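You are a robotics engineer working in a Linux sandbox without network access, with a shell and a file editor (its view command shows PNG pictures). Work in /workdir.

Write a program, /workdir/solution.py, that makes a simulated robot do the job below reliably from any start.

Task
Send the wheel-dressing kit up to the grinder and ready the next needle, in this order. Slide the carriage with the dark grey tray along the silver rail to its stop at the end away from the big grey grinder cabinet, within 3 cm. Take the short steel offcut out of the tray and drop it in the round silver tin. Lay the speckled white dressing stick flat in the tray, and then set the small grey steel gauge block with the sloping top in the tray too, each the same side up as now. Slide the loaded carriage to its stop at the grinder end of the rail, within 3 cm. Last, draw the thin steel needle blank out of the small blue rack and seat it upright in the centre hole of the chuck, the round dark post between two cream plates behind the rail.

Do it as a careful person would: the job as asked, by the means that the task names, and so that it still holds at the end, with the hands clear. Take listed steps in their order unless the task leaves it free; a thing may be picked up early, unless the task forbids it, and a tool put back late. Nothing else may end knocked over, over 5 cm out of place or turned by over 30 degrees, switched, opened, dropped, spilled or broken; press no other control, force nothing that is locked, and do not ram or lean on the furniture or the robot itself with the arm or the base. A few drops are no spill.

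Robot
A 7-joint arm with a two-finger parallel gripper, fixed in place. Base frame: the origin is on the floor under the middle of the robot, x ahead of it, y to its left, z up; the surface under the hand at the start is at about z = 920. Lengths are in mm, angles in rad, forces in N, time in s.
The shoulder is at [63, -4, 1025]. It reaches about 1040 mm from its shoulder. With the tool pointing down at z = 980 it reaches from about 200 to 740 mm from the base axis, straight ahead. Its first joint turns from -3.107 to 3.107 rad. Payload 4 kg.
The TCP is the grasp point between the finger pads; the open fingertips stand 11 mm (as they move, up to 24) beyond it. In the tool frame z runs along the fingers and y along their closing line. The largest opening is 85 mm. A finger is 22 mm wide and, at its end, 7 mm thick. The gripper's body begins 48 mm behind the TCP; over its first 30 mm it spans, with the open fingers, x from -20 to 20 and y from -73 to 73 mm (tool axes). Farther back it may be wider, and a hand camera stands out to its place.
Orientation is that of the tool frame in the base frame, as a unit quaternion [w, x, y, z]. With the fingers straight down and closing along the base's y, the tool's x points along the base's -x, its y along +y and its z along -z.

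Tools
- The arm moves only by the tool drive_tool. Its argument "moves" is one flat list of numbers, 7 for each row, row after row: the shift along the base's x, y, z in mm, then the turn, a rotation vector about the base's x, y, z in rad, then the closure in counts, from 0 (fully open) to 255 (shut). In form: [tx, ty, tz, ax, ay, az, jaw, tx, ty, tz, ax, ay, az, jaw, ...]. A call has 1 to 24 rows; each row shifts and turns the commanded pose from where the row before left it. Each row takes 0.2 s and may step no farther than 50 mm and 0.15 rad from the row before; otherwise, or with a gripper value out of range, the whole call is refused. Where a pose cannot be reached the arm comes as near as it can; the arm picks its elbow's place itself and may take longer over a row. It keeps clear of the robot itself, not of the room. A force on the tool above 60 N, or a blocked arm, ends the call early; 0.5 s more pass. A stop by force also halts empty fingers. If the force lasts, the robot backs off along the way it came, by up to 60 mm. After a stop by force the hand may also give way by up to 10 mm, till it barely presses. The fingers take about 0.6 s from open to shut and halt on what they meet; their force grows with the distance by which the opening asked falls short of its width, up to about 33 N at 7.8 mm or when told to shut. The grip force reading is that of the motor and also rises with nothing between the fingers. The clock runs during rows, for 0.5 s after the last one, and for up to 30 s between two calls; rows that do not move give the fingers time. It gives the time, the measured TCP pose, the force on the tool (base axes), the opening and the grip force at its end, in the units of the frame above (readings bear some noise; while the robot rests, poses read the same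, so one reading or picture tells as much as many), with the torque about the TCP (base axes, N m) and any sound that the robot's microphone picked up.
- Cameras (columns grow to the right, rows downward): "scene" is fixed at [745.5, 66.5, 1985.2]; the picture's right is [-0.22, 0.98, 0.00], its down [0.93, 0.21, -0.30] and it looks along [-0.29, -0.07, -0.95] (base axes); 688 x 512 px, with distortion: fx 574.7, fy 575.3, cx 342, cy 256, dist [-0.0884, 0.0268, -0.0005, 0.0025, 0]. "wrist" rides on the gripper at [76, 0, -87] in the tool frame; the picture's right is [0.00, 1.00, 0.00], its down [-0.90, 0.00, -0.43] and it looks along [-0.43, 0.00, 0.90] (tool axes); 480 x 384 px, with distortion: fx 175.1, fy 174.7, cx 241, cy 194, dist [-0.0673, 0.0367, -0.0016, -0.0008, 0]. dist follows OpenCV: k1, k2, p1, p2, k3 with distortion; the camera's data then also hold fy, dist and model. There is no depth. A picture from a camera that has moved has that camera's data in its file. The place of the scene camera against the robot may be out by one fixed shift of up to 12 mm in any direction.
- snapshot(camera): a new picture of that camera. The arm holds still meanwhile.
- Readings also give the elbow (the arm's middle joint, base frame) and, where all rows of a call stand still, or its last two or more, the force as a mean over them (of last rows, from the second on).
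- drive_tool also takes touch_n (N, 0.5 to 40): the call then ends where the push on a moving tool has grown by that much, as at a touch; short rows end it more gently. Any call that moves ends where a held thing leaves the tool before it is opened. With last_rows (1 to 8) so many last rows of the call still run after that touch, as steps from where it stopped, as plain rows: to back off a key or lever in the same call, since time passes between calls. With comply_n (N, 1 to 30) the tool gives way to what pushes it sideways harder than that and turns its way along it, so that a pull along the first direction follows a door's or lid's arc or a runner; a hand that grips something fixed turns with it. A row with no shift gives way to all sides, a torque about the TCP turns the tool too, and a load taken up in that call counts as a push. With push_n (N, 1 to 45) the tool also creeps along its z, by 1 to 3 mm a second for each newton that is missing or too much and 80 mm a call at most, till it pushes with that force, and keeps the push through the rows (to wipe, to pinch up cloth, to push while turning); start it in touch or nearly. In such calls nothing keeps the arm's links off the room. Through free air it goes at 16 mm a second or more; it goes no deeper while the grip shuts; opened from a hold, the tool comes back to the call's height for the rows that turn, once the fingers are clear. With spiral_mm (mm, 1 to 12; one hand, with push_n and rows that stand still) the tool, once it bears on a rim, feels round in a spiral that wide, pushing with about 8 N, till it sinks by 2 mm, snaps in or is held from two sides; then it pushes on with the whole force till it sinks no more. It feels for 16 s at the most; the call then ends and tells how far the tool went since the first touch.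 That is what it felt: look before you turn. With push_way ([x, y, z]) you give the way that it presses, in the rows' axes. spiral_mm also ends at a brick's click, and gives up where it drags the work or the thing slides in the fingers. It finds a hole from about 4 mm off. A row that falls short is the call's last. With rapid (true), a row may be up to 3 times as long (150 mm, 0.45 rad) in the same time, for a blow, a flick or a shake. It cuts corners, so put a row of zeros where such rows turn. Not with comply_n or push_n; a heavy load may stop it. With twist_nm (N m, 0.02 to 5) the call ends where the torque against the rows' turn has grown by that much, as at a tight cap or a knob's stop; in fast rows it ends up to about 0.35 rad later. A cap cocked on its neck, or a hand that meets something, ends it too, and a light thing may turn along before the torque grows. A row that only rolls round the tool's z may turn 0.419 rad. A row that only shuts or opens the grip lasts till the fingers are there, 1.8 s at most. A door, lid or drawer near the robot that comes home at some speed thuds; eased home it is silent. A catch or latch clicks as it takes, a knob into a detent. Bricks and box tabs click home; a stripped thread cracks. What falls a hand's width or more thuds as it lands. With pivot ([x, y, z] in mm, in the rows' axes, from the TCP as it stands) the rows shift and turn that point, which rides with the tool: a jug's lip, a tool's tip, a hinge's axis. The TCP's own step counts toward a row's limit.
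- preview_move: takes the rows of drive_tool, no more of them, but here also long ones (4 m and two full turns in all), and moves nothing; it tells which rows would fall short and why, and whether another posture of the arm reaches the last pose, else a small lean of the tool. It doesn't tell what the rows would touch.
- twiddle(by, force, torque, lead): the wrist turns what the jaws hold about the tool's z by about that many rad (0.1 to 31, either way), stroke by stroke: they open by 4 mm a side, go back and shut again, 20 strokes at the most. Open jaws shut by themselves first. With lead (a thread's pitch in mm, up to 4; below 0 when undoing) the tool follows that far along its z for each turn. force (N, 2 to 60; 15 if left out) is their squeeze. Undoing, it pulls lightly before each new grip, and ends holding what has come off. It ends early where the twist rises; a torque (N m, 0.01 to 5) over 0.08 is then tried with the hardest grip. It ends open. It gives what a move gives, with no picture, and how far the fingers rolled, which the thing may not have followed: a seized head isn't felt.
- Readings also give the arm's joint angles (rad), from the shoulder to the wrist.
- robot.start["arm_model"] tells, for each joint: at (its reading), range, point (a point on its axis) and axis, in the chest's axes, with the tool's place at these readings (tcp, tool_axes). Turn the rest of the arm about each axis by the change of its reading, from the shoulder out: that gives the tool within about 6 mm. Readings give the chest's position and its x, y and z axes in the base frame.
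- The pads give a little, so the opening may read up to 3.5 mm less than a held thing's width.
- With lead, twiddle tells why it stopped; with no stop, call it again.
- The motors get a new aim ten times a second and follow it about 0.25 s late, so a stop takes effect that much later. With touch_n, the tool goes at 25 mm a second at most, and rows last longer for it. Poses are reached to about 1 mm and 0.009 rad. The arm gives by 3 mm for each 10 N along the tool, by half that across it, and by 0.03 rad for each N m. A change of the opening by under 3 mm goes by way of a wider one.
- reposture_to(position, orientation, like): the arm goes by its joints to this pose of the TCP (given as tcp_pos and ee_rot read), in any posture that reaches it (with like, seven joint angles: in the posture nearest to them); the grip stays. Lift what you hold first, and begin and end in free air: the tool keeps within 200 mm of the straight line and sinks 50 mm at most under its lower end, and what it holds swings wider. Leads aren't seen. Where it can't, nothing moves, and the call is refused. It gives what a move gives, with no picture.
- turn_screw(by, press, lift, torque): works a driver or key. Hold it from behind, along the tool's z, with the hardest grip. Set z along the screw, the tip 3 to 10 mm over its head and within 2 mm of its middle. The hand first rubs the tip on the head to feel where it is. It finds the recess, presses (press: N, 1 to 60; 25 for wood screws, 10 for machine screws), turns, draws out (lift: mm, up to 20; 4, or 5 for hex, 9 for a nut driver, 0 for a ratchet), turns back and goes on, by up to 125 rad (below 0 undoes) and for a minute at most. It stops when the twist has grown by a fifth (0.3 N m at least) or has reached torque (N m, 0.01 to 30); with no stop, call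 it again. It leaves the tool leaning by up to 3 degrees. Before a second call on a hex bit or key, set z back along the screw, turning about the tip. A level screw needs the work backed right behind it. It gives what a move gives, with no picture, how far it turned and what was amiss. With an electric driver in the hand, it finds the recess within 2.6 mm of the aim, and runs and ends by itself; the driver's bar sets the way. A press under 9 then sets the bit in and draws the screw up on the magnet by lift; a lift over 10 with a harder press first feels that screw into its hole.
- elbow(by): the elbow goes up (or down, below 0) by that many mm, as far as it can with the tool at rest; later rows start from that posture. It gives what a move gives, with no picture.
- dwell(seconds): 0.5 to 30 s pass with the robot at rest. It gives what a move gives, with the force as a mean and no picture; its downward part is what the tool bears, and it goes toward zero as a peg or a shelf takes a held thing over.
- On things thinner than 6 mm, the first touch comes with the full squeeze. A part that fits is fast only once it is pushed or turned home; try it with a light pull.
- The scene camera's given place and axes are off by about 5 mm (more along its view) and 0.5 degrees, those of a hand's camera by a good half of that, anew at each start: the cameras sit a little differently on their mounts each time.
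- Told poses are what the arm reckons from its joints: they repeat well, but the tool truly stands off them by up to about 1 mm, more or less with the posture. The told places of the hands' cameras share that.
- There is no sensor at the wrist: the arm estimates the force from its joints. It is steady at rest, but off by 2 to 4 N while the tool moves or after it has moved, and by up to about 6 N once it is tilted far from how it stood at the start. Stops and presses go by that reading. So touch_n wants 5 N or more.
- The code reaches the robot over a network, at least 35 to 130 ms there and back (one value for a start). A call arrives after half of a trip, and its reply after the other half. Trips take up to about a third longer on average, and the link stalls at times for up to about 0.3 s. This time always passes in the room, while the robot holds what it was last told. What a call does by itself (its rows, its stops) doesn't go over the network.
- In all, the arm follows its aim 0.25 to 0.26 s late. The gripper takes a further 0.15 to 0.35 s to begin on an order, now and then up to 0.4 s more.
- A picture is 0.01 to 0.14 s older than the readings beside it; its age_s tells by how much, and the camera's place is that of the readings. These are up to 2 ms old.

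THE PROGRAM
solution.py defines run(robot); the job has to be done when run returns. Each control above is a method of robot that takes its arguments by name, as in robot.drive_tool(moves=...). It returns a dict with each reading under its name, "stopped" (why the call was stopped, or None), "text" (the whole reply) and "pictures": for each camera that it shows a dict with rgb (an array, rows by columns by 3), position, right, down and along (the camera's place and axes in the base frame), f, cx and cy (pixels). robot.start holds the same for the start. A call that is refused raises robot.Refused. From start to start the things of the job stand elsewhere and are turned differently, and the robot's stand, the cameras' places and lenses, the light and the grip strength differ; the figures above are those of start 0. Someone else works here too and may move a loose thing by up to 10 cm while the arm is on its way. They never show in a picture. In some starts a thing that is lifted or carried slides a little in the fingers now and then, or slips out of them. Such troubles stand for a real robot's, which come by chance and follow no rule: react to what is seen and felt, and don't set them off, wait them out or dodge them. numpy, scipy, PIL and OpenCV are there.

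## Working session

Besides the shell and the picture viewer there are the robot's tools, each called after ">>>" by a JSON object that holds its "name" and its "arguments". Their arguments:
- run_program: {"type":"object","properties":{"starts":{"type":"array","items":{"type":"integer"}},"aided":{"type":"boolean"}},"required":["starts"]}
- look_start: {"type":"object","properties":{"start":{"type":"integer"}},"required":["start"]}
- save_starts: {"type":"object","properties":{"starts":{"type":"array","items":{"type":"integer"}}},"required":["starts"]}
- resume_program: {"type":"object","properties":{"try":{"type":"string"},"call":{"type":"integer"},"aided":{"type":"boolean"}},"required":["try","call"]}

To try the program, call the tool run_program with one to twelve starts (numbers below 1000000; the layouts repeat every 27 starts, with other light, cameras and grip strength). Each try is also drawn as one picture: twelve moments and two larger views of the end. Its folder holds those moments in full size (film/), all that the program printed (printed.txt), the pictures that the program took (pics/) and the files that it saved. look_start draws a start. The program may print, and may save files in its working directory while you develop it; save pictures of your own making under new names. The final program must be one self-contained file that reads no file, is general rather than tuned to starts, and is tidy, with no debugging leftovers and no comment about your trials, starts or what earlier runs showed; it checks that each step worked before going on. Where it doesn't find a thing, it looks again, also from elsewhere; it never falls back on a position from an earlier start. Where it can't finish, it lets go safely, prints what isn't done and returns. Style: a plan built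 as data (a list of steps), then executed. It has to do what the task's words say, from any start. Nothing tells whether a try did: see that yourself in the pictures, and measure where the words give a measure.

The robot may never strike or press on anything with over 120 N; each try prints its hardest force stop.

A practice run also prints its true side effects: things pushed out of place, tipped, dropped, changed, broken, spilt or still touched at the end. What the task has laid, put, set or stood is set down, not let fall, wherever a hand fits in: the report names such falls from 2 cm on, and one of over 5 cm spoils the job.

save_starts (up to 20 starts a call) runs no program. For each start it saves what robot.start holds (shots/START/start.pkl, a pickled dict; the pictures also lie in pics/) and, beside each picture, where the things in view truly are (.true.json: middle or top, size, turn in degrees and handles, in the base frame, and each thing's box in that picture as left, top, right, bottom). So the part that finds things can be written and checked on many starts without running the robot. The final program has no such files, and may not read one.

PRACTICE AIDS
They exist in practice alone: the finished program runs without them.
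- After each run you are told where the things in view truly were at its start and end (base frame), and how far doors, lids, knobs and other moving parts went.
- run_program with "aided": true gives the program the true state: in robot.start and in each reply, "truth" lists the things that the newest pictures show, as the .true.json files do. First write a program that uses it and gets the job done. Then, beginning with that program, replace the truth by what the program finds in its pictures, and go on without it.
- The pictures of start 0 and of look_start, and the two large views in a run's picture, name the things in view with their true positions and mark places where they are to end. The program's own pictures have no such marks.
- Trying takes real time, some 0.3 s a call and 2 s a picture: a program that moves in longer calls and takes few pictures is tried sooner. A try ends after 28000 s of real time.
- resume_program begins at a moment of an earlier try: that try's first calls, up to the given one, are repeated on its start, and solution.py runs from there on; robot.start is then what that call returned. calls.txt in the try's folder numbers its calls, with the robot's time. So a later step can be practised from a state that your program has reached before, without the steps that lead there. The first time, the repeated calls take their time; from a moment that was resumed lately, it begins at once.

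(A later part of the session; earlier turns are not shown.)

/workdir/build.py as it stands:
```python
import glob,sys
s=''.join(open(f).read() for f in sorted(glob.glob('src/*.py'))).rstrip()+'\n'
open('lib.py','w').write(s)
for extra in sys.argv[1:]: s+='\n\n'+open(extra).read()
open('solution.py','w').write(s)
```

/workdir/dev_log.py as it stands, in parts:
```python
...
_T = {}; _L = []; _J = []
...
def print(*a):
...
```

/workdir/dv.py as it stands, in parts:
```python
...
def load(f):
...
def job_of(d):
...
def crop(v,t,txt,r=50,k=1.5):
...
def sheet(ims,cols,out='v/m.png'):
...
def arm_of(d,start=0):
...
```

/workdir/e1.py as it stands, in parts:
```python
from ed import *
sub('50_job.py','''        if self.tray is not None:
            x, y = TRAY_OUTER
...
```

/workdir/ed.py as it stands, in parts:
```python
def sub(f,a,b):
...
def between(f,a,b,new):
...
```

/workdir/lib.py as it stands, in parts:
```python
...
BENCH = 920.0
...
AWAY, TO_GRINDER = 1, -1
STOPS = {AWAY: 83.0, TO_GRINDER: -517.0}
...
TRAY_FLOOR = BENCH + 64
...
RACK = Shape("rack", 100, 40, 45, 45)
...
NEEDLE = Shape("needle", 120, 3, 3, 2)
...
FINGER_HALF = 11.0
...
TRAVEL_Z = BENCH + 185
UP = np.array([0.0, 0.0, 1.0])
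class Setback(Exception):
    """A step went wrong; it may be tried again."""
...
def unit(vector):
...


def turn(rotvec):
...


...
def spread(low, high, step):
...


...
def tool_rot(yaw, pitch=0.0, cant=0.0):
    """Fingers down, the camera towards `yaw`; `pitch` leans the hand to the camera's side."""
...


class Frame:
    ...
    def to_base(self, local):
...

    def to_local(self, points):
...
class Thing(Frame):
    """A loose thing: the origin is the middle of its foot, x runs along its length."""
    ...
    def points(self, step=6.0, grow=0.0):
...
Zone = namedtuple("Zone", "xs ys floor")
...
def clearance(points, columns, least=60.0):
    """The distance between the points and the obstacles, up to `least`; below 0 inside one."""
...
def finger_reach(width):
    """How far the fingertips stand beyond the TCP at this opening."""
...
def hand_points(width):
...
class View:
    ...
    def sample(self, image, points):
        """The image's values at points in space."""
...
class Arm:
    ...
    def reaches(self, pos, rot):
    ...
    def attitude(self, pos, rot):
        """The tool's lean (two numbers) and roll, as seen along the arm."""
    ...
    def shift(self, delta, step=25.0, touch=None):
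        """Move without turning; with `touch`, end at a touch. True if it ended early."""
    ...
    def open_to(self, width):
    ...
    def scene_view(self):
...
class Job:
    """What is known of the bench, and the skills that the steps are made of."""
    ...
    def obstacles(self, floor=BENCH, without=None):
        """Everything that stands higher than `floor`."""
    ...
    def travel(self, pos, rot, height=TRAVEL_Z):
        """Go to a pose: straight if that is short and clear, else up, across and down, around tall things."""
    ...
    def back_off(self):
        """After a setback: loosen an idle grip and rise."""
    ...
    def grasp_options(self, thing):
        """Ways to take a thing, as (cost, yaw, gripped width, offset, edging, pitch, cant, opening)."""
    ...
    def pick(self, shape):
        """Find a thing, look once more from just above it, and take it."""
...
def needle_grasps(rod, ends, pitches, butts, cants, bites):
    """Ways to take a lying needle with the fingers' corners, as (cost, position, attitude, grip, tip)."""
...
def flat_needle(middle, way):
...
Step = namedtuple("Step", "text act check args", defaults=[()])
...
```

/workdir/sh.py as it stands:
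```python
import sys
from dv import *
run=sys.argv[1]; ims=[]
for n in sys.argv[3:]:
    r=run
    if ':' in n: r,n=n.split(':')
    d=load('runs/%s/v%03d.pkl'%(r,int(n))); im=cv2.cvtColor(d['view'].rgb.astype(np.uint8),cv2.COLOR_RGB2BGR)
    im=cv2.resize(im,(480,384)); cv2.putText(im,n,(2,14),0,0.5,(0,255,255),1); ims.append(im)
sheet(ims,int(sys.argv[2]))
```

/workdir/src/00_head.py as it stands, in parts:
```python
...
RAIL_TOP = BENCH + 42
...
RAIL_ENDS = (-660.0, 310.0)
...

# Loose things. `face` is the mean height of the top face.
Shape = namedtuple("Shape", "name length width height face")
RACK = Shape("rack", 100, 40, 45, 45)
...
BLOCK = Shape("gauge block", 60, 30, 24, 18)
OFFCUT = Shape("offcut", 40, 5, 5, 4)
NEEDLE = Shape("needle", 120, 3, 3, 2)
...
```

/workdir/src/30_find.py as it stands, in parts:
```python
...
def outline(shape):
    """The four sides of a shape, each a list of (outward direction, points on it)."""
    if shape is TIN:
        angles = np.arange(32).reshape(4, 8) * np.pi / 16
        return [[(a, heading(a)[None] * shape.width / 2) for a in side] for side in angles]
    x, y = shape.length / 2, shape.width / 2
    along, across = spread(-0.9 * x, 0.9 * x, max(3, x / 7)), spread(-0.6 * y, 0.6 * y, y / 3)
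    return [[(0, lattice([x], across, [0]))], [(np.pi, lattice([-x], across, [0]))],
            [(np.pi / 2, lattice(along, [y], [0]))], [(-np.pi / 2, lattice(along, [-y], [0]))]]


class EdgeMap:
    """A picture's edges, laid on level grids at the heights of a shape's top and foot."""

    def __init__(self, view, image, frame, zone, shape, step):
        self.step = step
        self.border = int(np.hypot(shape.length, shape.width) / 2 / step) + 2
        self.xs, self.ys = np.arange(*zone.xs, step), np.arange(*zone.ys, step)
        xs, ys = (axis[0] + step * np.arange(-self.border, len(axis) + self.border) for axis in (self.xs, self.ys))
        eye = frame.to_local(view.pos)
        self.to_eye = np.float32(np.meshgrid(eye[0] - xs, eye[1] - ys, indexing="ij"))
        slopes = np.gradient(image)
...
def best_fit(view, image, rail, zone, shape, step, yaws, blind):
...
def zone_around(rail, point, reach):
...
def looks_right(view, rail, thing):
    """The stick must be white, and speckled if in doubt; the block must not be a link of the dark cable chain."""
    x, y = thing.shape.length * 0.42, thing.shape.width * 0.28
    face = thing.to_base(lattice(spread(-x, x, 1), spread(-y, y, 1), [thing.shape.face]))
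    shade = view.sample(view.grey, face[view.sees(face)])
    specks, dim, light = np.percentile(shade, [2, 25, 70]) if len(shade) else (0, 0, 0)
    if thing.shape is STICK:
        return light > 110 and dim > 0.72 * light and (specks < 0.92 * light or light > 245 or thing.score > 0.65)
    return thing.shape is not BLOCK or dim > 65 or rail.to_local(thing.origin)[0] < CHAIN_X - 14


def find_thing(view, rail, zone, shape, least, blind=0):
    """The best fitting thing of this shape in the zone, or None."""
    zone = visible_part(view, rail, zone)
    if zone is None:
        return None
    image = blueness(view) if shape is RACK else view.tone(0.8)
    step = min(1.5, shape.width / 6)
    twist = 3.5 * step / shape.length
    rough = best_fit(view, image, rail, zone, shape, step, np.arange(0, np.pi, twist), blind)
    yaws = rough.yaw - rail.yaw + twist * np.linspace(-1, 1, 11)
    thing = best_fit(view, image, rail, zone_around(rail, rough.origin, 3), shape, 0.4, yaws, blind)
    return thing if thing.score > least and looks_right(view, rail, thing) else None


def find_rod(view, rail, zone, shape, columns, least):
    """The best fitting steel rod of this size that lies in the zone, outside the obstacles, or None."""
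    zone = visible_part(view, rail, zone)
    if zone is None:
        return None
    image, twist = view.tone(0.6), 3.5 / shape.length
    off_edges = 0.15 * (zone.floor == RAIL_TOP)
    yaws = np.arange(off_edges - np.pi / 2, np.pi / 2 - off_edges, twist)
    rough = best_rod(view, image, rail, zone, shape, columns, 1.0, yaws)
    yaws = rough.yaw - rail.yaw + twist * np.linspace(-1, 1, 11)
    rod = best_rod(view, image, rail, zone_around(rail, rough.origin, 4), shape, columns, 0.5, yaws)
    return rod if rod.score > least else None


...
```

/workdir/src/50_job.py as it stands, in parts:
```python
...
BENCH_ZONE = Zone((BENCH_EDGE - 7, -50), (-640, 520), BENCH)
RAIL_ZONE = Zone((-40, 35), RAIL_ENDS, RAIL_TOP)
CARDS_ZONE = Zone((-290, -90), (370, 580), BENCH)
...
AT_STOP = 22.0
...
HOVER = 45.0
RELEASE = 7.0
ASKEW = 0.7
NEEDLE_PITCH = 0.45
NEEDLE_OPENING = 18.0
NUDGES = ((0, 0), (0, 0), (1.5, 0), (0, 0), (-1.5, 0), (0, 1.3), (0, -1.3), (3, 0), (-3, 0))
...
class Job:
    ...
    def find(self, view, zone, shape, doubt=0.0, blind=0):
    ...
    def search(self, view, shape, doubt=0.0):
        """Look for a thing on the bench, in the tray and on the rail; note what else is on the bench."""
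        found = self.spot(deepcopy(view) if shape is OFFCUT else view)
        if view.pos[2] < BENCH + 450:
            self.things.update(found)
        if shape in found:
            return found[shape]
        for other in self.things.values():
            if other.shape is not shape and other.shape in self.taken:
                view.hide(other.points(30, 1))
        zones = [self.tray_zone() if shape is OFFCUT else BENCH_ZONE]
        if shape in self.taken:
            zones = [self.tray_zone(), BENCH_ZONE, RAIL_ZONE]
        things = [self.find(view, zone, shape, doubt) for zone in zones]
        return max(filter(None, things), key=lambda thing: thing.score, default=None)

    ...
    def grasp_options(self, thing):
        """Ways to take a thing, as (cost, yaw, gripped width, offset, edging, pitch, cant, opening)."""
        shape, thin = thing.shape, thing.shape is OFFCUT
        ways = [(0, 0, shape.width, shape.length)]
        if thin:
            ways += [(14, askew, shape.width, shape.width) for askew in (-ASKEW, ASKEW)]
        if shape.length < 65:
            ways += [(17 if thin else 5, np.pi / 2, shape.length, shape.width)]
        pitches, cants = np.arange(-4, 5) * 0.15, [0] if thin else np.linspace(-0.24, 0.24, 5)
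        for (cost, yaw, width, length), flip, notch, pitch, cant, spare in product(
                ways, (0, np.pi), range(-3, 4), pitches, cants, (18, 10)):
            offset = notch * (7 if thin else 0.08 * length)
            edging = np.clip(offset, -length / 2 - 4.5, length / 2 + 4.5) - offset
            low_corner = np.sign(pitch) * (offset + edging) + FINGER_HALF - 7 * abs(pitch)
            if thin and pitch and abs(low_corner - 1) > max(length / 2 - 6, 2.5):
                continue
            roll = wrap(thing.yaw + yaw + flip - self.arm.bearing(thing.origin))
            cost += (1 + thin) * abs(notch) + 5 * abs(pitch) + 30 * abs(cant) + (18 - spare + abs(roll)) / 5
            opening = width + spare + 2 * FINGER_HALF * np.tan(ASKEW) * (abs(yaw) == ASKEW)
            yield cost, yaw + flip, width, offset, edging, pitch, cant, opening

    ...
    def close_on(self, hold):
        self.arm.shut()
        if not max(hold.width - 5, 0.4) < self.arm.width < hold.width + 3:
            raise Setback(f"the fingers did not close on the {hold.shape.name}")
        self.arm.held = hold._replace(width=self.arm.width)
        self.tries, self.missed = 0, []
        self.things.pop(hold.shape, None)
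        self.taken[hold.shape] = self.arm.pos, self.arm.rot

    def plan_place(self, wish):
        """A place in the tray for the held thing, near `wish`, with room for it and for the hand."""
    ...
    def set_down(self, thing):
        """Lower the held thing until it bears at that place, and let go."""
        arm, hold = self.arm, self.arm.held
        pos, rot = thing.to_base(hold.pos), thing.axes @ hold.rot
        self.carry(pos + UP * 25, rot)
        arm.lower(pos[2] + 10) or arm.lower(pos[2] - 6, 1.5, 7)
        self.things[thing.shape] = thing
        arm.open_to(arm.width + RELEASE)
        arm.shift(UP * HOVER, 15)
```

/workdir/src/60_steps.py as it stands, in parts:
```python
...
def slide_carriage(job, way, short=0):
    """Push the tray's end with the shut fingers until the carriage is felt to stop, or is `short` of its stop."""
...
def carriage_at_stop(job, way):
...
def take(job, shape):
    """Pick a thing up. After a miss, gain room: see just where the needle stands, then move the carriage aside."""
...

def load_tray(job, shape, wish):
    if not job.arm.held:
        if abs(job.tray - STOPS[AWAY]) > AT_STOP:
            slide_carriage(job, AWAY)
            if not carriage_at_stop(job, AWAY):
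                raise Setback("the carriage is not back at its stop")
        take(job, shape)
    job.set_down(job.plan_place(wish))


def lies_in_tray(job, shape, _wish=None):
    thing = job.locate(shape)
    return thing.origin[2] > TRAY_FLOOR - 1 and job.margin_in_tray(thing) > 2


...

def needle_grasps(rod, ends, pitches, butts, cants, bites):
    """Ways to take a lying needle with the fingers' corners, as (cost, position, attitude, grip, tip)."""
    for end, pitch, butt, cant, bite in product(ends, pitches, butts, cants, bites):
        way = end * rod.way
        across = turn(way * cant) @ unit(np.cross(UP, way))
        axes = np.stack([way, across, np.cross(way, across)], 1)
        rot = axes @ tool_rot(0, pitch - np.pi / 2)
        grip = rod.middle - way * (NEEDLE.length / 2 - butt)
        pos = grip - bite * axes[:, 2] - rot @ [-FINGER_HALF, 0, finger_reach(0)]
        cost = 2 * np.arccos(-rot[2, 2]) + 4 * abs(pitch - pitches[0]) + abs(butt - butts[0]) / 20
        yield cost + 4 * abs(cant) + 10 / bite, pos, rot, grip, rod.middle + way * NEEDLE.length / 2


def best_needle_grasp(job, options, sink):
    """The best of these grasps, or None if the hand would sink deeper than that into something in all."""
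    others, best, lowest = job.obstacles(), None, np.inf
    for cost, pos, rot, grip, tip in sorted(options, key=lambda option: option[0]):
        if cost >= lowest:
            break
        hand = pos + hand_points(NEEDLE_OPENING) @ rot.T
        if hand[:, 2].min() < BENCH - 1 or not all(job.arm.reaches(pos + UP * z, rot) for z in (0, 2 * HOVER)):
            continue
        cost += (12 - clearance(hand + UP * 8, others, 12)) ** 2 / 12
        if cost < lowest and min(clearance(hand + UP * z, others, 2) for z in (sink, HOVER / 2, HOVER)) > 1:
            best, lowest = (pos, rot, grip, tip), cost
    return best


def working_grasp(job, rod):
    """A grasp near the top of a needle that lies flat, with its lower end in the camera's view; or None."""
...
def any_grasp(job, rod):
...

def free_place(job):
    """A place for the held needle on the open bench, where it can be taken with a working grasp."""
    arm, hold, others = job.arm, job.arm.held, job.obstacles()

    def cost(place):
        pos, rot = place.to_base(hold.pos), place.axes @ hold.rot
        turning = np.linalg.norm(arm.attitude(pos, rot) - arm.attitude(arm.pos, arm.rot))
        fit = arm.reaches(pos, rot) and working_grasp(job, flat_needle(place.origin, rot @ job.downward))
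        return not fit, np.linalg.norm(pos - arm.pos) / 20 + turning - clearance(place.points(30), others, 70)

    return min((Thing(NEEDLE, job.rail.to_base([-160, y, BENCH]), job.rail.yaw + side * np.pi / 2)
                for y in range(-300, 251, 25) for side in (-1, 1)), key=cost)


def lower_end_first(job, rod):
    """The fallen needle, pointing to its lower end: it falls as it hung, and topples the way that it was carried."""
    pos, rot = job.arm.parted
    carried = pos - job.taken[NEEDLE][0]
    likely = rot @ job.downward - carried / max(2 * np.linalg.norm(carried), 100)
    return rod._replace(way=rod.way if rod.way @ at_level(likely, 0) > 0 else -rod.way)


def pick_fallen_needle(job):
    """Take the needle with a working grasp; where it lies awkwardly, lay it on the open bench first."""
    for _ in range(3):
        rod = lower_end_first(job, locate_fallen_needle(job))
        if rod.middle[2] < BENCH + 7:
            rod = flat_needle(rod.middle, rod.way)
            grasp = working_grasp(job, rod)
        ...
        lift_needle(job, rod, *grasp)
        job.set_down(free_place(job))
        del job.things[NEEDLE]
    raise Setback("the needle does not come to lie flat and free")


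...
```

```bash
cd /workdir && head -5 runs/031_start79/printed.txt; grep -n "fit_needle\|##" runs/031_start79/log.txt | head -20 | cut -c1-200
```

```text
drop the offcut in the tin: the offcut slipped out of the fingers
seat the needle in the chuck: the needle slipped out of the fingers
seat the needle in the chuck: the fingers did not close on the needle
seat the needle in the chuck: the hand does not fit around the needle
seat the needle in the chuck: the hand does not fit around the needle
27:## Done: look over the bench
43:## Done: slide the carriage to its stop away from the grinder
64:## drop the offcut in the tin: the offcut slipped out of the fingers
153:## Done: drop the offcut in the tin
177:## Done: lay the dressing stick in the tray
199:## Done: set the gauge block in the tray
219:## Done: slide the carriage to its stop at the grinder
245:## seat the needle in the chuck: the needle slipped out of the fingers
285:    fit_needle Rod(middle=array([559.23,  89.34, 921.61]), way=array([ 0.04,  1.  , -0.  ]), score=np.float32(0.92783207)) None
293:## seat the needle in the chuck: the fingers did not close on the needle
337:    fit_needle Rod(middle=array([564.64,  88.28, 920.64]), way=array([ 0.05,  1.  , -0.  ]), score=np.float32(0.95696944)) None
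338:## seat the needle in the chuck: the hand does not fit around the needle
378:    fit_needle Rod(middle=array([564.88,  88.96, 922.03]), way=array([ 0.04,  1.  , -0.01]), score=np.float32(0.966088)) None
379:## seat the needle in the chuck: the hand does not fit around the needle
418:    fit_needle Rod(middle=array([564.75,  88.91, 921.9 ]), way=array([ 0.05,  1.  , -0.02]), score=np.float32(0.96001595)) None
419:## seat the needle in the chuck: the hand does not fit around the needle
459:    fit_needle Rod(middle=array([564.84,  88.49, 922.65]), way=array([0.04, 1.  , 0.01]), score=np.float32(0.9641175)) None
460:## seat the needle in the chuck: the hand does not fit around the needle
499:    fit_needle Rod(middle=array([564.73,  90.11, 921.73]), way=array([-0.05, -1.  ,  0.03]), score=np.float32(0.9535989)) None
500:## seat the needle in the chuck: the hand does not fit around the needle
```

```bash
cd /workdir && sed -n 285,295p runs/031_start79/log.txt | sed -E "s/ +/ /g" | cut -c1-190; tail -1 runs/031_start79/log.txt; sed -n 330,337p runs/031_start79/log.txt | sed -E "s/ +/ /g" | cut -c1-100; sed -n 245,284p runs/031_start79/log.txt | grep snap | tr '\n' ' '
```

```text
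 fit_needle Rod(middle=array([559.23, 89.34, 921.61]), way=array([ 0.04, 1. , -0. ]), score=np.float32(0.92783207)) None
198 drive 3 [0. 0. 0.] 200 t 373.6 p [499.2, -8.5, 1079.8] F [-1.4, 0.4, -1.0] w 17.9 q3 -0.3 e [ 189 -36 1424] 
199 drive 21 [ 48.8 43.3 -74.5] 200 t 378.6 p [547.7, 35.0, 1006.3] F [-2.0, -0.6, 0.3] w 17.9 q3 0.283 e [ 257 88 1385] 
200 drive 5 [ 9.6 8. -15.2] 200 t 380.2 p [556.9, 43.8, 991.1] F [-2.0, -0.3, 0.9] w 17.9 q3 0.419 e [ 268 122 1368] 
201 drive 8 [ 0. 0. -37.] 200 {'touch_n': 8.0} t 382.4 p [557.1, 43.4, 954.9] F [-2.3, 0.3, 1.6] w 17.9 q3 0.415 e [ 278 130 1360] 
202 drive 15 [ 0. 0. -14.8] 200 {'touch_n': 6} t 385.1 p [555.7, 43.7, 947.1] F [-4.0, 2.0, 1.7] w 17.6 q3 0.386 e [ 280 127 1360] stopped in row 10: the force on the tool changed by as much
203 drive 6 [ 0. 0. -6.] 200 {'touch_n': 6} t 386.8 p [555.6, 43.8, 947.1] F [-2.7, 1.1, 0.7] w 17.6 q3 0.387 e [ 280 127 1360] stopped in row 6: the force on the tool changed by as much a
204 drive 4 [0. 0. 0.] 255 t 388.6 p [557.4, 44.1, 948.9] F [-1.4, -0.2, 3.6] w 0.0 q3 0.387 e [ 280 127 1360] 
## seat the needle in the chuck: the fingers did not close on the needle
205 drive 3 [0. 0. 0.] 223 t 390.8 p [557.7, 44.4, 949.8] F [-1.5, -0.5, 0.0] w 10.9 q3 0.387 e [ 280 127 1360] 
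206 drive 2 [ 0. 0. 45.] 223 t 391.9 p [556.8, 43.8, 992.1] F [-1.1, -0.1, -0.3] w 10.9 q3 0.394 e [ 267 119 1371] 
cpu 127.37938008299999 wall 725.7147903442383 rail (array([734.66, 167.77,   0.  ]), 0.0007178858264098162) -519.0 [ 0.82  1.54 -0.8  -0.   -0.   -0.  ]
235 drive 5 [109.3 -92.2 0.3] 223 t 427.3 p [614.8, -4.9, 1104.7] F [-1.7, 0.4, 0.8] w 10.9 q3 -0.26
236 drive 2 [ -0.7 0.7 -24.7] 223 t 428.5 p [613.3, -3.6, 1080.4] F [-0.7, 1.3, 0.8] w 10.9 q3 -0.26
237 snap wrist
238 drive 3 [-54.1 2.3 -0.4] 223 t 429.9 p [558.8, -1.4, 1079.6] F [-1.6, 1.2, -0.8] w 10.9 q3 -0.28
239 snap wrist
240 drive 3 [-54.5 3.1 0.4] 223 t 431.2 p [504.5, 2.3, 1080.3] F [-1.2, 0.0, -1.2] w 10.9 q3 -0.298 
241 snap wrist
 fit_needle Rod(middle=array([564.64, 88.28, 920.64]), way=array([ 0.05, 1. , -0. ]), score=np.float
166 snap wrist 168 snap wrist 171 snap wrist 174 snap wrist 176 snap wrist 178 snap wrist 180 snap wrist 182 snap wrist 184 snap wrist 186 snap wrist 188 snap wrist 190 snap wrist 193 snap wrist 195 snap wrist 197 snap wrist 
```

```bash
cd /workdir && python3 sh.py 031_start79 3 193 195 197 237 239 241; cat > t27.py <<'E'
from dv import *
d=load('runs/031_start79/v241.pkl'); j=job_of(d); j.arm=arm_of(d,79); j.taken={NEEDLE:0}
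j.things={RACK:Thing(RACK,[450,164,920],0)}
print(j.arm.shoulder, j.rail.to_local([565,89,922]))
rod=flat_needle([565,89,922],[.05,1,0])
others=j.obstacles()
rows=[]
for cost,pos,rot,grip,tip in needle_grasps(rod,(-1,1),(1.15,1.0,.8),(60,),spread(-.5,.5,.25),(1.5,4,7)):
    hand=pos+hand_points(18.)@rot.T
    if hand[:,2].min()>BENCH-4: print(round(cost,1),rot[:,2],grip[2]-pos[2],'low',round(hand[:,2].min()-BENCH,1),j.arm.reaches(pos,rot),[round(clearance(hand+UP*z,others),1) for z in (0,5,22,45)])
E
python3 t27.py
```

```text
[  60.1    0.  1024.6] [-69.72 -78.65 922.  ]
7.5 [-0.02 -0.41 -0.91] -24.625867233900067 low -0.3 True [np.float64(-2.6), np.float64(-2.6), np.float64(-0.3), np.float64(22.7)]
3.3 [-0.02 -0.41 -0.91] -22.125867233900067 low -2.8 True [np.float64(-3.9), np.float64(-2.6), np.float64(-2.3), np.float64(20.2)]
8.4 [-0.03 -0.54 -0.84] -24.386187704496706 low -0.3 True [np.float64(-2.7), np.float64(-2.7), np.float64(-0.3), np.float64(22.7)]
4.2 [-0.03 -0.54 -0.84] -21.886187704496706 low -2.8 True [np.float64(-5.2), np.float64(-2.7), np.float64(-2.3), np.float64(20.2)]
9.6 [-0.03 -0.7  -0.72] -23.16511315713751 low -0.2 True [np.float64(-5.0), np.float64(-3.0), np.float64(-0.2), np.float64(22.8)]
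5.4 [-0.03 -0.7  -0.72] -20.66511315713751 low -2.7 True [np.float64(-7.5), np.float64(-3.0), np.float64(-2.2), np.float64(20.3)]
7.5 [ 0.02  0.41 -0.91] -24.625867233900067 low -0.3 True [np.float64(-3.3), np.float64(-3.3), np.float64(-0.3), np.float64(22.7)]
3.3 [ 0.02  0.41 -0.91] -22.125867233900067 low -2.8 True [np.float64(-3.9), np.float64(-3.3), np.float64(-2.3), np.float64(20.2)]
8.4 [ 0.03  0.54 -0.84] -24.386187704496706 low -0.3 True [np.float64(-3.2), np.float64(-3.2), np.float64(-0.3), np.float64(22.7)]
4.2 [ 0.03  0.54 -0.84] -21.886187704496706 low -2.8 True [np.float64(-5.2), np.float64(-3.2), np.float64(-2.3), np.float64(20.2)]
9.6 [ 0.03  0.7  -0.72] -23.16511315713751 low -0.2 True [np.float64(-5.0), np.float64(-2.8), np.float64(-0.2), np.float64(22.8)]
5.4 [ 0.03  0.7  -0.72] -20.66511315713751 low -2.7 True [np.float64(-7.5), np.float64(-3.1), np.float64(-2.3), np.float64(20.3)]
```

View /workdir/v/m.png

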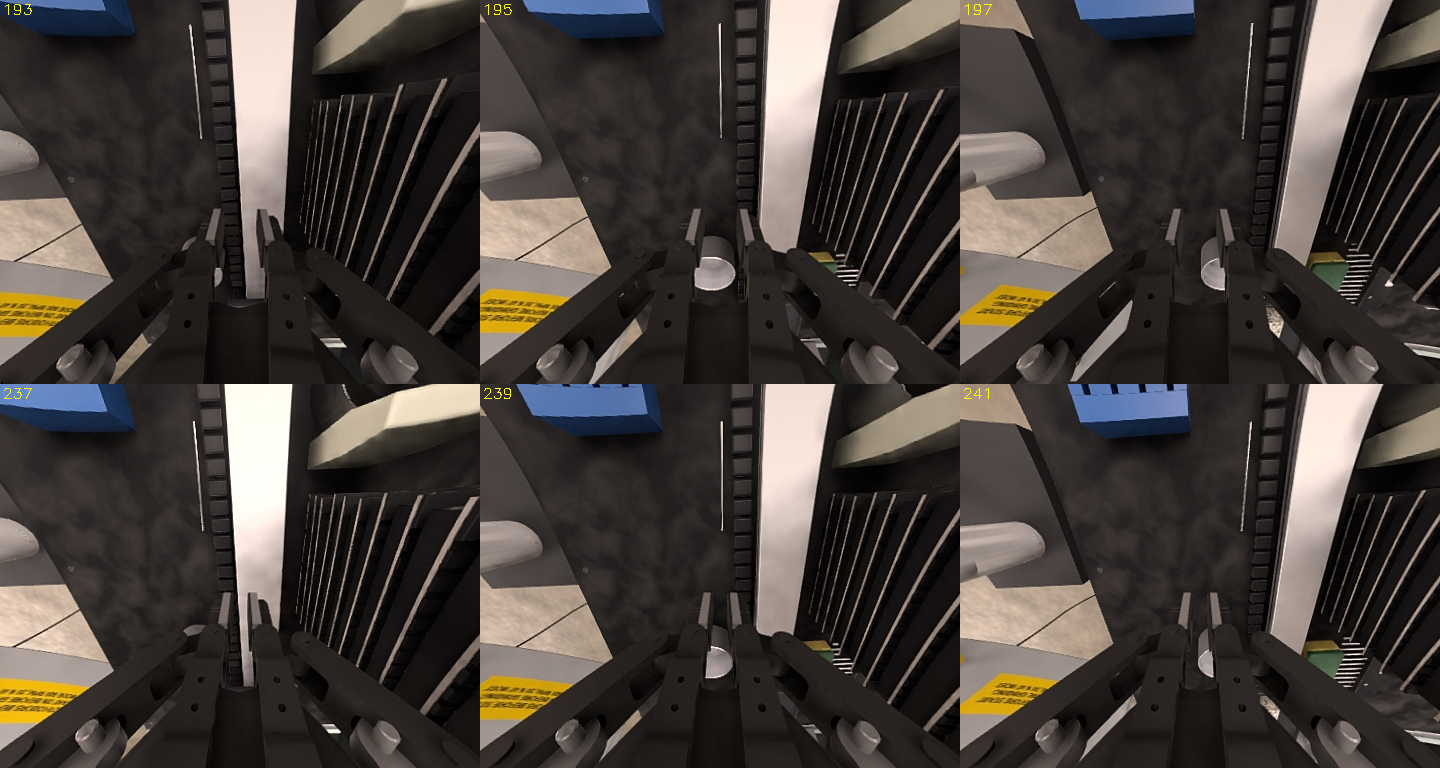

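```bash
cd /workdir && cat > t28.py <<'E'
import glob,pickle,re
for f in sorted(glob.glob('runs/*/printed.txt')):
    s=open(f).read()
    if 'stick slipped' in s or 'block slipped' in s:
        r=f.split('/')[1]; seq={'white dressing stick':[], 'angle gauge block':[]}
        for p in sorted(glob.glob('runs/%s/v*.pkl'%r)):
            T=pickle.load(open(p,'rb')).get('T',{})
            for n in seq:
                if n in T:
                    e=(int(T[n]['centre'][2]),T[n]['tilt'])
                    if not seq[n] or seq[n][-1]!=e: seq[n].append(e)
        print(r,'DROP' in s,'S'*s.count('stick slipped'),'B'*s.count('block slipped'),*seq.values())
E
python3 t28.py; du -sh runs; df -h . | tail -1
```

```text
012_start4 False S  [(932, 0), (996, 0)] [(932, 0)]
013_start6 False S B [(932, 0), (1024, 0), (996, 0)] [(932, 0), (1022, 7), (996, 0)]
015_start15 False S  [(932, 0), (1023, 0), (996, 0)] [(932, 0), (1035, 0), (996, 0)]
016_start22 False  B [(932, 0), (1025, 1), (996, 0)] [(932, 0), (1034, 0), (996, 0)]
020_start43 True S B [(932, 0), (1023, 0), (996, 0)] [(932, 0), (1034, 0), (996, 0)]
020_start44 True S B [(932, 0), (1023, 1), (996, 0)] [(932, 0), (950, 90)]
020_start46 True S B [(932, 0), (1024, 1), (996, 0)] [(932, 0), (1045, 1), (996, 0)]
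020_start47 True S B [(932, 0), (1024, 1), (996, 0)] [(932, 0), (935, 90)]
020_start48 True SS B [(932, 0), (1024, 1), (996, 0)] [(932, 0), (1031, 1), (996, 0)]
021_start43 True S B [(932, 0), (1023, 0), (996, 0)] [(932, 0), (1033, 0), (996, 0)]
021_start44 True S B [(932, 0), (1023, 0), (996, 0)] [(932, 0), (1033, 0), (996, 0)]
021_start45 True S B [(932, 0), (1024, 1), (996, 0)] [(932, 0), (927, 171), (1029, 171), (991, 171)]
021_start48 True S BB [(932, 0), (1024, 1), (996, 0)] [(932, 0), (1034, 0), (996, 0)]
021_start49 True S BBB [(932, 0), (1026, 0), (996, 0)] [(932, 0)]
021_start50 True S B [(932, 0), (1021, 4), (996, 0)] [(932, 0), (1035, 0), (996, 0)]
021_start51 True S B [(932, 0), (1024, 0), (996, 0)] [(932, 0), (1057, 1), (996, 0)]
021_start52 True S B [(932, 0), (1022, 3), (996, 0)] [(932, 0), (1035, 1), (996, 0)]
023_start57 False  BB [] []
023_start59 False S B [] []
031_start118 False  B [] []
031_start97 False  B [] []
3.8G	runs
/dev/vda        252G  5.5G   76G   7% /
```

```bash
cd /workdir && cp -r src src_031 && cat > e2.py <<'E'
from ed import *
sub('00_head.py','''# Loose things. `face` is the mean height of the top face.
Shape = namedtuple("Shape", "name length width height face")''','''# Loose things. `face` is the mean height of the top face; `taper` is how much wider
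# than in the middle a thing is at its front end, all on its left side.
Shape = namedtuple("Shape", "name length width height face taper", defaults=[0])''')
sub('00_head.py','''OFFCUT = Shape(''','''BLOCK_ON_SIDE = tuple(Shape("gauge block", 60, 19, 30, 30, taper) for taper in (5, -5))
OFFCUT = Shape(''')
between('30_find.py','''    along, across = spread(-0.9 * x''','''

class EdgeMap''','''    corners = np.array([[x, -y, 0], [x, y + shape.taper, 0], [-x, y - shape.taper, 0], [-x, -y, 0]])
    sides, parts = np.roll(corners, -1, 0) - corners, [np.linspace(0.2, 0.8, 5), np.linspace(0.05, 0.95, 14)] * 2
    return [[(np.arctan2(-side[0], side[1]), corner + np.outer(part, side))]
            for corner, side, part in zip(corners, sides, parts)]
''')
sub('30_find.py','''    rough = best_fit(view, image, rail, zone, shape, step, np.arange(0, np.pi, twist), blind)
''','''    yaws = np.arange(0, 2 * np.pi if shape.taper else np.pi, twist)
    rough = best_fit(view, image, rail, zone, shape, step, yaws, blind)
''')
sub('30_find.py','''    return thing.shape is not BLOCK or dim''','''    return thing.shape.name != BLOCK.name or dim''')
sub('30_find.py','''def find_rod(view''','''def crookedness(view, thing):
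    """How much the brightness varies along the thing's ends: least where they run as the picture's edges do."""
    across = np.outer(np.linspace(-2.5, 2.5, 11), [1, 0, 0])[:, None]
    ends = [thing.to_base(points + across + UP * thing.shape.face) for (_, points), in outline(thing.shape)[::2]]
    return view.sample(cv2.GaussianBlur(view.grey, (0, 0), 0.8), ends).std(-1).sum()


def find_block(view, rail, zone, least):
    """The gauge block in the zone, on its foot or on a side, where its square ends tell its foot; or None."""
    upright, *tipped = (find_thing(view, rail, zone, shape, least) for shape in (BLOCK, *BLOCK_ON_SIDE))
    if not all(tipped) or (upright and upright.score > max(thing.score for thing in tipped) - 0.04):
        return upright
    return min(tipped, key=lambda thing: crookedness(view, thing))


def find_rod(view''')
sub('50_job.py','''RAIL_ZONE = Zone((-40, 35), RAIL_ENDS, RAIL_TOP)''','''RAIL_ZONE = Zone((-40, 35), (-650, 295), RAIL_TOP)''')
sub('50_job.py','''        things = [self.find(view, zone, shape, doubt) for zone in zones]
''','''        things = [find_block(view, self.rail, zone, 0.6 - doubt) if shape is BLOCK and shape in self.taken
                  else self.find(view, zone, shape, doubt) for zone in zones]
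''')
E
python3 e2.py && python3 build.py dev_log.py && cat > t29.py <<'E'
from dv import *
import glob,time
for f in sorted(glob.glob('runs/031_start118/v*.pkl'))[20:75]:
    d=load(f); v=d['view']
    if int(f[-7:-4])<82: continue
    off=np.linalg.norm(v.pos[:2]-[407,355])
    if off>200 and d['cam']=='wrist': continue
    z=zone_around(d['rail'],[407,355,920],30)
    r=[find_thing(v,d['rail'],z,s,0.3) for s in (BLOCK,*BLOCK_ON_SIDE)]
    print(f[-8:],int(off),[t and (round(float(t.score),2),round(np.degrees(t.yaw)),round(float(crookedness(v,t)))) for t in r])
E
python3 t29.py
```

```text
v085.pkl 7 [(0.37, 124, 981), (0.84, 289, 287), (0.85, 117, 141)]
v087.pkl 57 [(0.38, 124, 1040), (0.82, 288, 284), (0.84, 116, 101)]
v089.pkl 42 [(0.42, 123, 981), (0.85, 289, 332), (0.86, 116, 111)]
v091.pkl 171 [(0.51, 122, 972), (0.84, 289, 424), (0.86, 117, 119)]
v093.pkl 47 [(0.56, 118, 816), (0.81, 289, 426), (0.83, 117, 65)]
v095.pkl 7 [(0.42, 105, 831), (0.83, 289, 359), (0.85, 117, 108)]
v097.pkl 173 [(0.5, 124, 768), (0.82, 289, 391), (0.83, 117, 174)]
v099.pkl 187 [(0.47, 108, 1061), (0.83, 289, 491), (0.85, 117, 119)]
v101.pkl 179 [(0.5, 124, 1140), (0.82, 290, 520), (0.83, 117, 224)]
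v103.pkl 187 [None, None, None]
v105.pkl 92 [(0.36, 122, 404), (0.76, 292, 235), (0.77, 117, 151)]
v115.pkl 137 [None, None, None]
v117.pkl 76 [(0.39, 124, 655), (0.83, 289, 322), (0.84, 116, 103)]
v121.pkl 179 [(0.46, 117, 640), (0.79, 287, 273), (0.8, 116, 104)]
v129.pkl 189 [None, (0.38, 286, 212), None]
v131.pkl 148 [None, None, None]
v133.pkl 140 [None, None, None]
v134.pkl 251 [(0.64, 108, 535), (0.84, 288, 368), (0.85, 115, 127)]
v136.pkl 11 [(0.43, 105, 881), (0.83, 290, 296), (0.85, 117, 64)]
v138.pkl 172 [(0.48, 122, 970), (0.83, 289, 407), (0.84, 117, 151)]
v140.pkl 187 [(0.49, 109, 1184), (0.83, 289, 434), (0.85, 117, 99)]
v142.pkl 180 [(0.51, 123, 1242), (0.82, 289, 467), (0.83, 117, 123)]
v144.pkl 47 [(0.56, 118, 853), (0.81, 288, 470), (0.83, 117, 75)]
v146.pkl 8 [(0.45, 104, 842), (0.83, 289, 358), (0.85, 116, 99)]
v148.pkl 172 [(0.48, 124, 736), (0.81, 291, 300), (0.82, 116, 167)]
v150.pkl 187 [(0.49, 109, 1057), (0.84, 289, 474), (0.85, 116, 110)]
v152.pkl 179 [(0.51, 124, 1168), (0.82, 290, 426), (0.83, 117, 154)]
v154.pkl 186 [None, None, None]
v156.pkl 93 [(0.41, 119, 413), (0.76, 291, 278), (0.78, 118, 168)]
v166.pkl 137 [None, None, None]
v168.pkl 75 [(0.39, 123, 718), (0.83, 289, 329), (0.85, 116, 86)]
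v172.pkl 178 [(0.4, 104, 867), (0.79, 288, 271), (0.79, 118, 181)]
v177.pkl 251 [(0.64, 108, 534), (0.84, 288, 354), (0.85, 115, 128)]
v179.pkl 12 [(0.42, 123, 866), (0.84, 289, 318), (0.85, 117, 62)]
v181.pkl 172 [(0.48, 124, 886), (0.82, 289, 391), (0.84, 117, 140)]
v183.pkl 186 [(0.46, 109, 1155), (0.83, 289, 455), (0.85, 117, 111)]
v185.pkl 181 [(0.51, 123, 1120), (0.82, 288, 546), (0.83, 117, 150)]
v187.pkl 47 [(0.57, 118, 764), (0.82, 288, 481), (0.83, 117, 56)]
v189.pkl 8 [(0.44, 106, 851), (0.83, 289, 324), (0.85, 117, 80)]
v191.pkl 171 [(0.49, 124, 809), (0.81, 289, 338), (0.82, 118, 163)]
```

```bash
cd /workdir && cat > t30.py <<'E'
from dv import *
import glob,time,random
from multiprocessing import Pool
def one(f):
    r=pickle.load(open(f,'rb')); t=r.get('T',{}).get('angle gauge block')
    if not t or r['cam']!='wrist' or r['held'] or r['rail'] is None or t['centre'][2] not in (932,996,935,927,950): return
    d=load(f); v=d['view']; off=np.linalg.norm(v.pos[:2]-t['centre'][:2])
    if off>90: return
    z=zone_around(d['rail'],[*t['centre'][:2],920 if t['centre'][2]<980 else 984],15)
    r=[find_thing(v,d['rail'],z,s,0.3) for s in (BLOCK,*BLOCK_ON_SIDE)]
    return f,int(off),t['centre'][2],t['tilt'],[round(float(t.score),2) if t else 0 for t in r],[t and round(float(crookedness(v,t))) for t in r],r[0] or r[1] or r[2]
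fs=sorted(glob.glob('runs/01[3-9]*/v*.pkl')+glob.glob('runs/02[0-2]*/v*.pkl'))
with Pool(2) as p: R=[r for r in p.map(one,fs,20) if r]
up=[r for r in R if r[3]==0 and max(r[4])>.6]
df=np.array([max(r[4][1:])-r[4][0] for r in up]); print(len(up),np.percentile(df,[5,50,90,99,100]))
ims=[]
for r in sorted(up,key=lambda r:r[4][0]-max(r[4][1:]))[:16]:
    print(*r[:6]); ims.append(crop(load(r[0])['view'],r[6],str(r[4]),40,2.2))
for r in [r for r in R if r[3]][::4][:8]:
    print(*r[:6])
    if r[6]: ims.append(crop(load(r[0])['view'],r[6],str(r[4]),40,2.2))
sheet(ims,8)
E
time python3 t30.py
```

```text
243 [-0.46 -0.37 -0.23 -0.11 -0.08]
runs/016_start23/v050.pkl 75 932.0 0 [0.71, 0.63, 0.6] [314, 326, 256]
runs/017_start34/v058.pkl 84 932.0 0 [0.84, 0.73, 0.75] [258, 261, 72]
runs/016_start26/v008.pkl 82 932.0 0 [0.82, 0.69, 0.71] [138, 89, 146]
runs/013_start4/v070.pkl 83 932.0 0 [0.85, 0.73, 0.71] [145, 108, 206]
runs/017_start34/v094.pkl 69 932.0 0 [0.84, 0.71, 0.72] [261, 355, 172]
runs/021_start50/v126.pkl 75 932.0 0 [0.7, 0.57, 0.58] [303, 685, 367]
runs/021_start51/v010.pkl 76 932.0 0 [0.83, 0.7, 0.69] [55, 126, 77]
runs/022_start51/v010.pkl 76 932.0 0 [0.83, 0.7, 0.68] [59, 128, 52]
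runs/018_start34/v018.pkl 69 932.0 0 [0.85, 0.69, 0.7] [207, 193, 78]
runs/018_start34/v052.pkl 70 932.0 0 [0.84, 0.69, 0.68] [203, 203, 82]
runs/020_start47/v074.pkl 64 932.0 0 [0.84, 0.67, 0.69] [263, 140, 131]
runs/020_start47/v129.pkl 62 932.0 0 [0.84, 0.64, 0.68] [216, 136, 116]
runs/018_start34/v044.pkl 69 932.0 0 [0.85, 0.69, 0.69] [185, 186, 185]
runs/013_start9/v070.pkl 75 932.0 0 [0.76, 0.58, 0.57] [780, 282, 353]
runs/015_start10/v069.pkl 58 932.0 0 [0.83, 0.64, 0.63] [170, 79, 195]
runs/021_start52/v134.pkl 83 932.0 0 [0.69, 0.5, 0.5] [146, 145, 105]
runs/020_start44/v119.pkl 84 950.0 90 [0, 0, 0] [None, None, None]
runs/020_start44/v156.pkl 65 950.0 90 [0, 0.3, 0.33] [None, 85, 152]
runs/020_start47/v204.pkl 44 935.0 90 [0.49, 0.83, 0.84] [808, 492, 207]
runs/020_start47/v228.pkl 10 935.0 90 [0.44, 0.84, 0.85] [1012, 471, 147]
runs/020_start47/v243.pkl 6 935.0 90 [0.4, 0.83, 0.84] [1028, 415, 142]
runs/020_start47/v251.pkl 42 935.0 90 [0.48, 0.82, 0.83] [1168, 500, 88]
runs/021_start45/v153.pkl 78 927.0 171 [0.5, 0, 0] [34, None, None]
real	1m7.176s
user	2m2.064s
sys	0m6.663s
```

View /workdir/v/m.png

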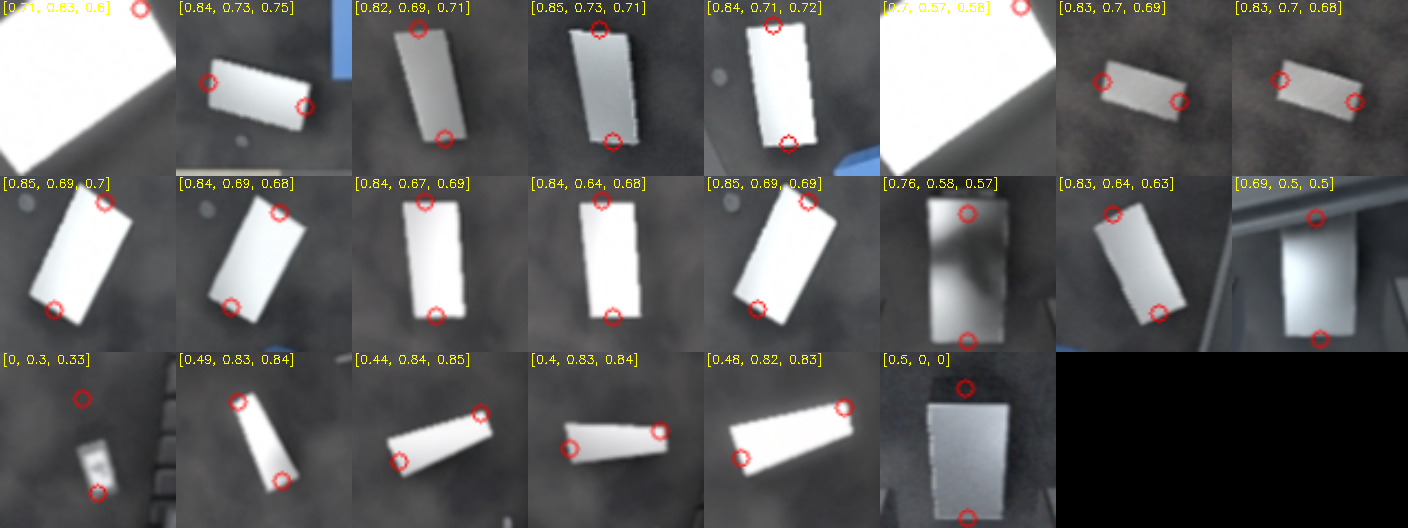

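```bash
cd /workdir && cat > e3.py <<'E'
from ed import *
sub('30_find.py','for thing in tipped) - 0.04)','for thing in tipped) - 0.1)')
sub('50_job.py','''            opening = width + spare + 2''','''            if shape.taper and (yaw + flip != np.pi / 2 or pitch < 0):
                cost += 30
            opening = width + spare + 2''')
sub('50_job.py','''        """Ways to take a thing, as (cost, yaw, gripped width, offset, edging, pitch, cant, opening)."""
''','''        """Ways to take a thing, as (cost, yaw, gripped width, offset, edging, pitch, cant, opening).

        A block on its side is best taken by its ends, with the camera over its sloping face.
        """
''')
sub('50_job.py','''        self.things.pop(hold.shape, None)
''','''        self.things = {shape: thing for shape, thing in self.things.items() if thing.shape is not hold.shape}
''')
sub('50_job.py','''        self.things[thing.shape] = thing
        arm.open_to(arm.width + RELEASE)
        arm.shift(UP * HOVER, 15)
''','''        self.things[thing.shape] = thing
        arm.open_to(arm.width + RELEASE)
        arm.shift(UP * HOVER, 15)

    def lay_aside(self, yaw, suits=lambda place, rot: True):
        """Set the held thing on the open bench, to be taken anew; `yaw` is its turn from the rail's frame."""
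        arm, hold, others = self.arm, self.arm.held, self.obstacles()

        def cost(place):
            pos, rot = place.to_base(hold.pos), place.axes @ hold.rot
            turning = np.linalg.norm(arm.attitude(pos, rot) - arm.attitude(arm.pos, arm.rot))
            free = clearance(pos + hand_points(hold.width + RELEASE) @ rot.T, others, 10) > 8
            return (not (free and arm.reaches(pos, rot) and suits(place, rot)),
                    np.linalg.norm(pos - arm.pos) / 20 + turning - clearance(place.points(30), others, 70))

        self.set_down(min((Thing(hold.shape, self.rail.to_base([-160, y, BENCH]), self.rail.yaw + yaw + flip)
                           for y in range(-300, 251, 25) for flip in (0, np.pi)), key=cost))
        del self.things[hold.shape]
''')
sub('50_job.py','''NEEDLE_PITCH = 0.45
''','''ROLL_OVER = 0.9
NEEDLE_PITCH = 0.45
''')
between('60_steps.py','def free_place(job):','def lower_end_first','')
sub('60_steps.py','''        job.set_down(free_place(job))
        del job.things[NEEDLE]
''','''        job.lay_aside(np.pi / 2, lambda place, rot: working_grasp(job, flat_needle(place.origin, rot @ job.downward)))
''')
between('60_steps.py','def load_tray(','def lies_in_tray','''def right_block(job):
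    """Set the block, taken up on its side, on the edge of its foot, so that it settles on that."""
    hold = job.arm.held
    if hold.rot[1, 0] > 0.7:
        edge, roll = [0, -hold.shape.width / 2, 0], turn([ROLL_OVER - np.arcsin(hold.rot[1, 2]), 0, 0])
        job.arm.held = hold._replace(pos=edge + roll @ (hold.pos - edge), rot=roll @ hold.rot)
    job.lay_aside(0)


def load_tray(job, shape, wish):
    if not job.arm.held:
        if abs(job.tray - STOPS[AWAY]) > AT_STOP:
            slide_carriage(job, AWAY)
            if not carriage_at_stop(job, AWAY):
                raise Setback("the carriage is not back at its stop")
        take(job, shape)
    if job.arm.held.shape in BLOCK_ON_SIDE:
        right_block(job)
        raise Setback(f"the {shape.name} lay on its side")
    job.set_down(job.plan_place(wish))


''')
sub('60_steps.py','''    return thing.origin[2] > TRAY_FLOOR - 1 and''','''    return thing.shape is shape and thing.origin[2] > TRAY_FLOOR - 1 and''')
between('60_steps.py','def needle_grasps(','def best_needle_grasp','''def needle_grasps(rod, ends, pitches, butts, cants, bites):
    """Ways to take a lying needle with the fingers' corners, as (cost, position, attitude, grip, tip)."""
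    for end, pitch, butt, cant, bite, aside in product(ends, pitches, butts, cants, bites, (0, -3, 3, -6, 6)):
        way = end * rod.way
        across = turn(way * cant) @ unit(np.cross(UP, way))
        axes = np.stack([way, across, np.cross(way, across)], 1)
        rot = axes @ tool_rot(0, pitch - np.pi / 2)
        grip = rod.middle + across * aside - way * (NEEDLE.length / 2 - butt)
        pos = grip - bite * axes[:, 2] - rot @ [-FINGER_HALF, 0, finger_reach(0)]
        cost = 2 * np.arccos(-rot[2, 2]) + 4 * abs(pitch - pitches[0]) + abs(butt - butts[0]) / 20
        yield cost + 4 * abs(cant) + 10 / bite + aside ** 2 / 6, pos, rot, grip, grip + way * (NEEDLE.length - butt)


''')
E
python3 e3.py && python3 build.py dev_log.py && cat > t27.py <<'E'
from dv import *
import time
d=load('runs/031_start79/v241.pkl'); j=job_of(d); j.arm=arm_of(d,79); j.taken={NEEDLE:0}
j.things={RACK:Thing(RACK,[450,164,920],0)}
for x in (555,559,565,568,571,574):
  for a in (.05,.2):
    rod=flat_needle([x,89,922],[a,1,0])
    if x+60*a>577.5: continue
    t=time.time(); out=[]
    for g in (working_grasp(j,rod),any_grasp(j,rod)):
        out.append(g and (np.cross(g[2]-rod.middle,rod.way)[2].round(1),g[1][:,2]))
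    print(x,a,out,round(time.time()-t,1))
E
python3 t27.py
```

```text
555 0.05 [(np.float64(-3.0), array([ 0.03,  0.66, -0.75])), (np.float64(0.0), array([ 0.02,  0.41, -0.91]))] 0.9
555 0.2 [(np.float64(0.0), array([ 0.13,  0.65, -0.75])), (np.float64(0.0), array([ 0.08,  0.4 , -0.91]))] 0.7
559 0.05 [None, (np.float64(-3.0), array([-0.02, -0.41, -0.91]))] 1.4
559 0.2 [(np.float64(0.0), array([ 0.13,  0.65, -0.75])), (np.float64(-0.0), array([ 0.08,  0.4 , -0.91]))] 0.9
565 0.05 [None, (np.float64(-3.0), array([-0.02, -0.41, -0.91]))] 2.2
565 0.2 [(np.float64(-3.0), array([ 0.13,  0.65, -0.75])), (np.float64(-0.0), array([-0.08, -0.4 , -0.91]))] 1.3
568 0.05 [None, (np.float64(-6.0), array([-0.02, -0.41, -0.91]))] 3.3
571 0.05 [None, None] 4.1
574 0.05 [None, None] 3.8
```

```bash
cd /workdir && cat > dev_tip.py <<'E'
def _tip(job):
    arm = job.arm; rng = np.random.default_rng(int(arm.robot.start['pictures']['wrist']['f'] * 100))
    if not arm.held:
        job.grasp_options = lambda t: [o for o in Job.grasp_options(job, t) if o[2] == 60 and o[5] > 0.44]
        try: job.pick(BLOCK)
        except Setback:
            del job.grasp_options; job.pick(BLOCK); job.lay_aside(np.pi / 2); raise Setback('moved')
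        del job.grasp_options
    h = arm.held; s = np.sign(h.rot[1, 0]); edge = np.array([0, -15 * s, 0]); roll = turn([s * 0.85 - np.arcsin(h.rot[1, 2]), 0, 0])
    arm.held = h._replace(pos=edge + roll @ (h.pos - edge), rot=roll @ h.rot)
    job.lay_aside(rng.uniform(-1.5, 1.5)); job.back_off(); job.travel(arm.pos * [1, 1, 0] + UP * TRAVEL_Z, tool_rot(0)); arm.scene_view()
    print('TIPPED', _T['angle gauge block'])
PLAN = [PLAN[0], PLAN[1], Step('tip', _tip, lambda job: True), PLAN[4], PLAN[7]]
ATTEMPTS = 4
E
python3 build.py dev_log.py dev_tip.py
```

```text
(no output)
```

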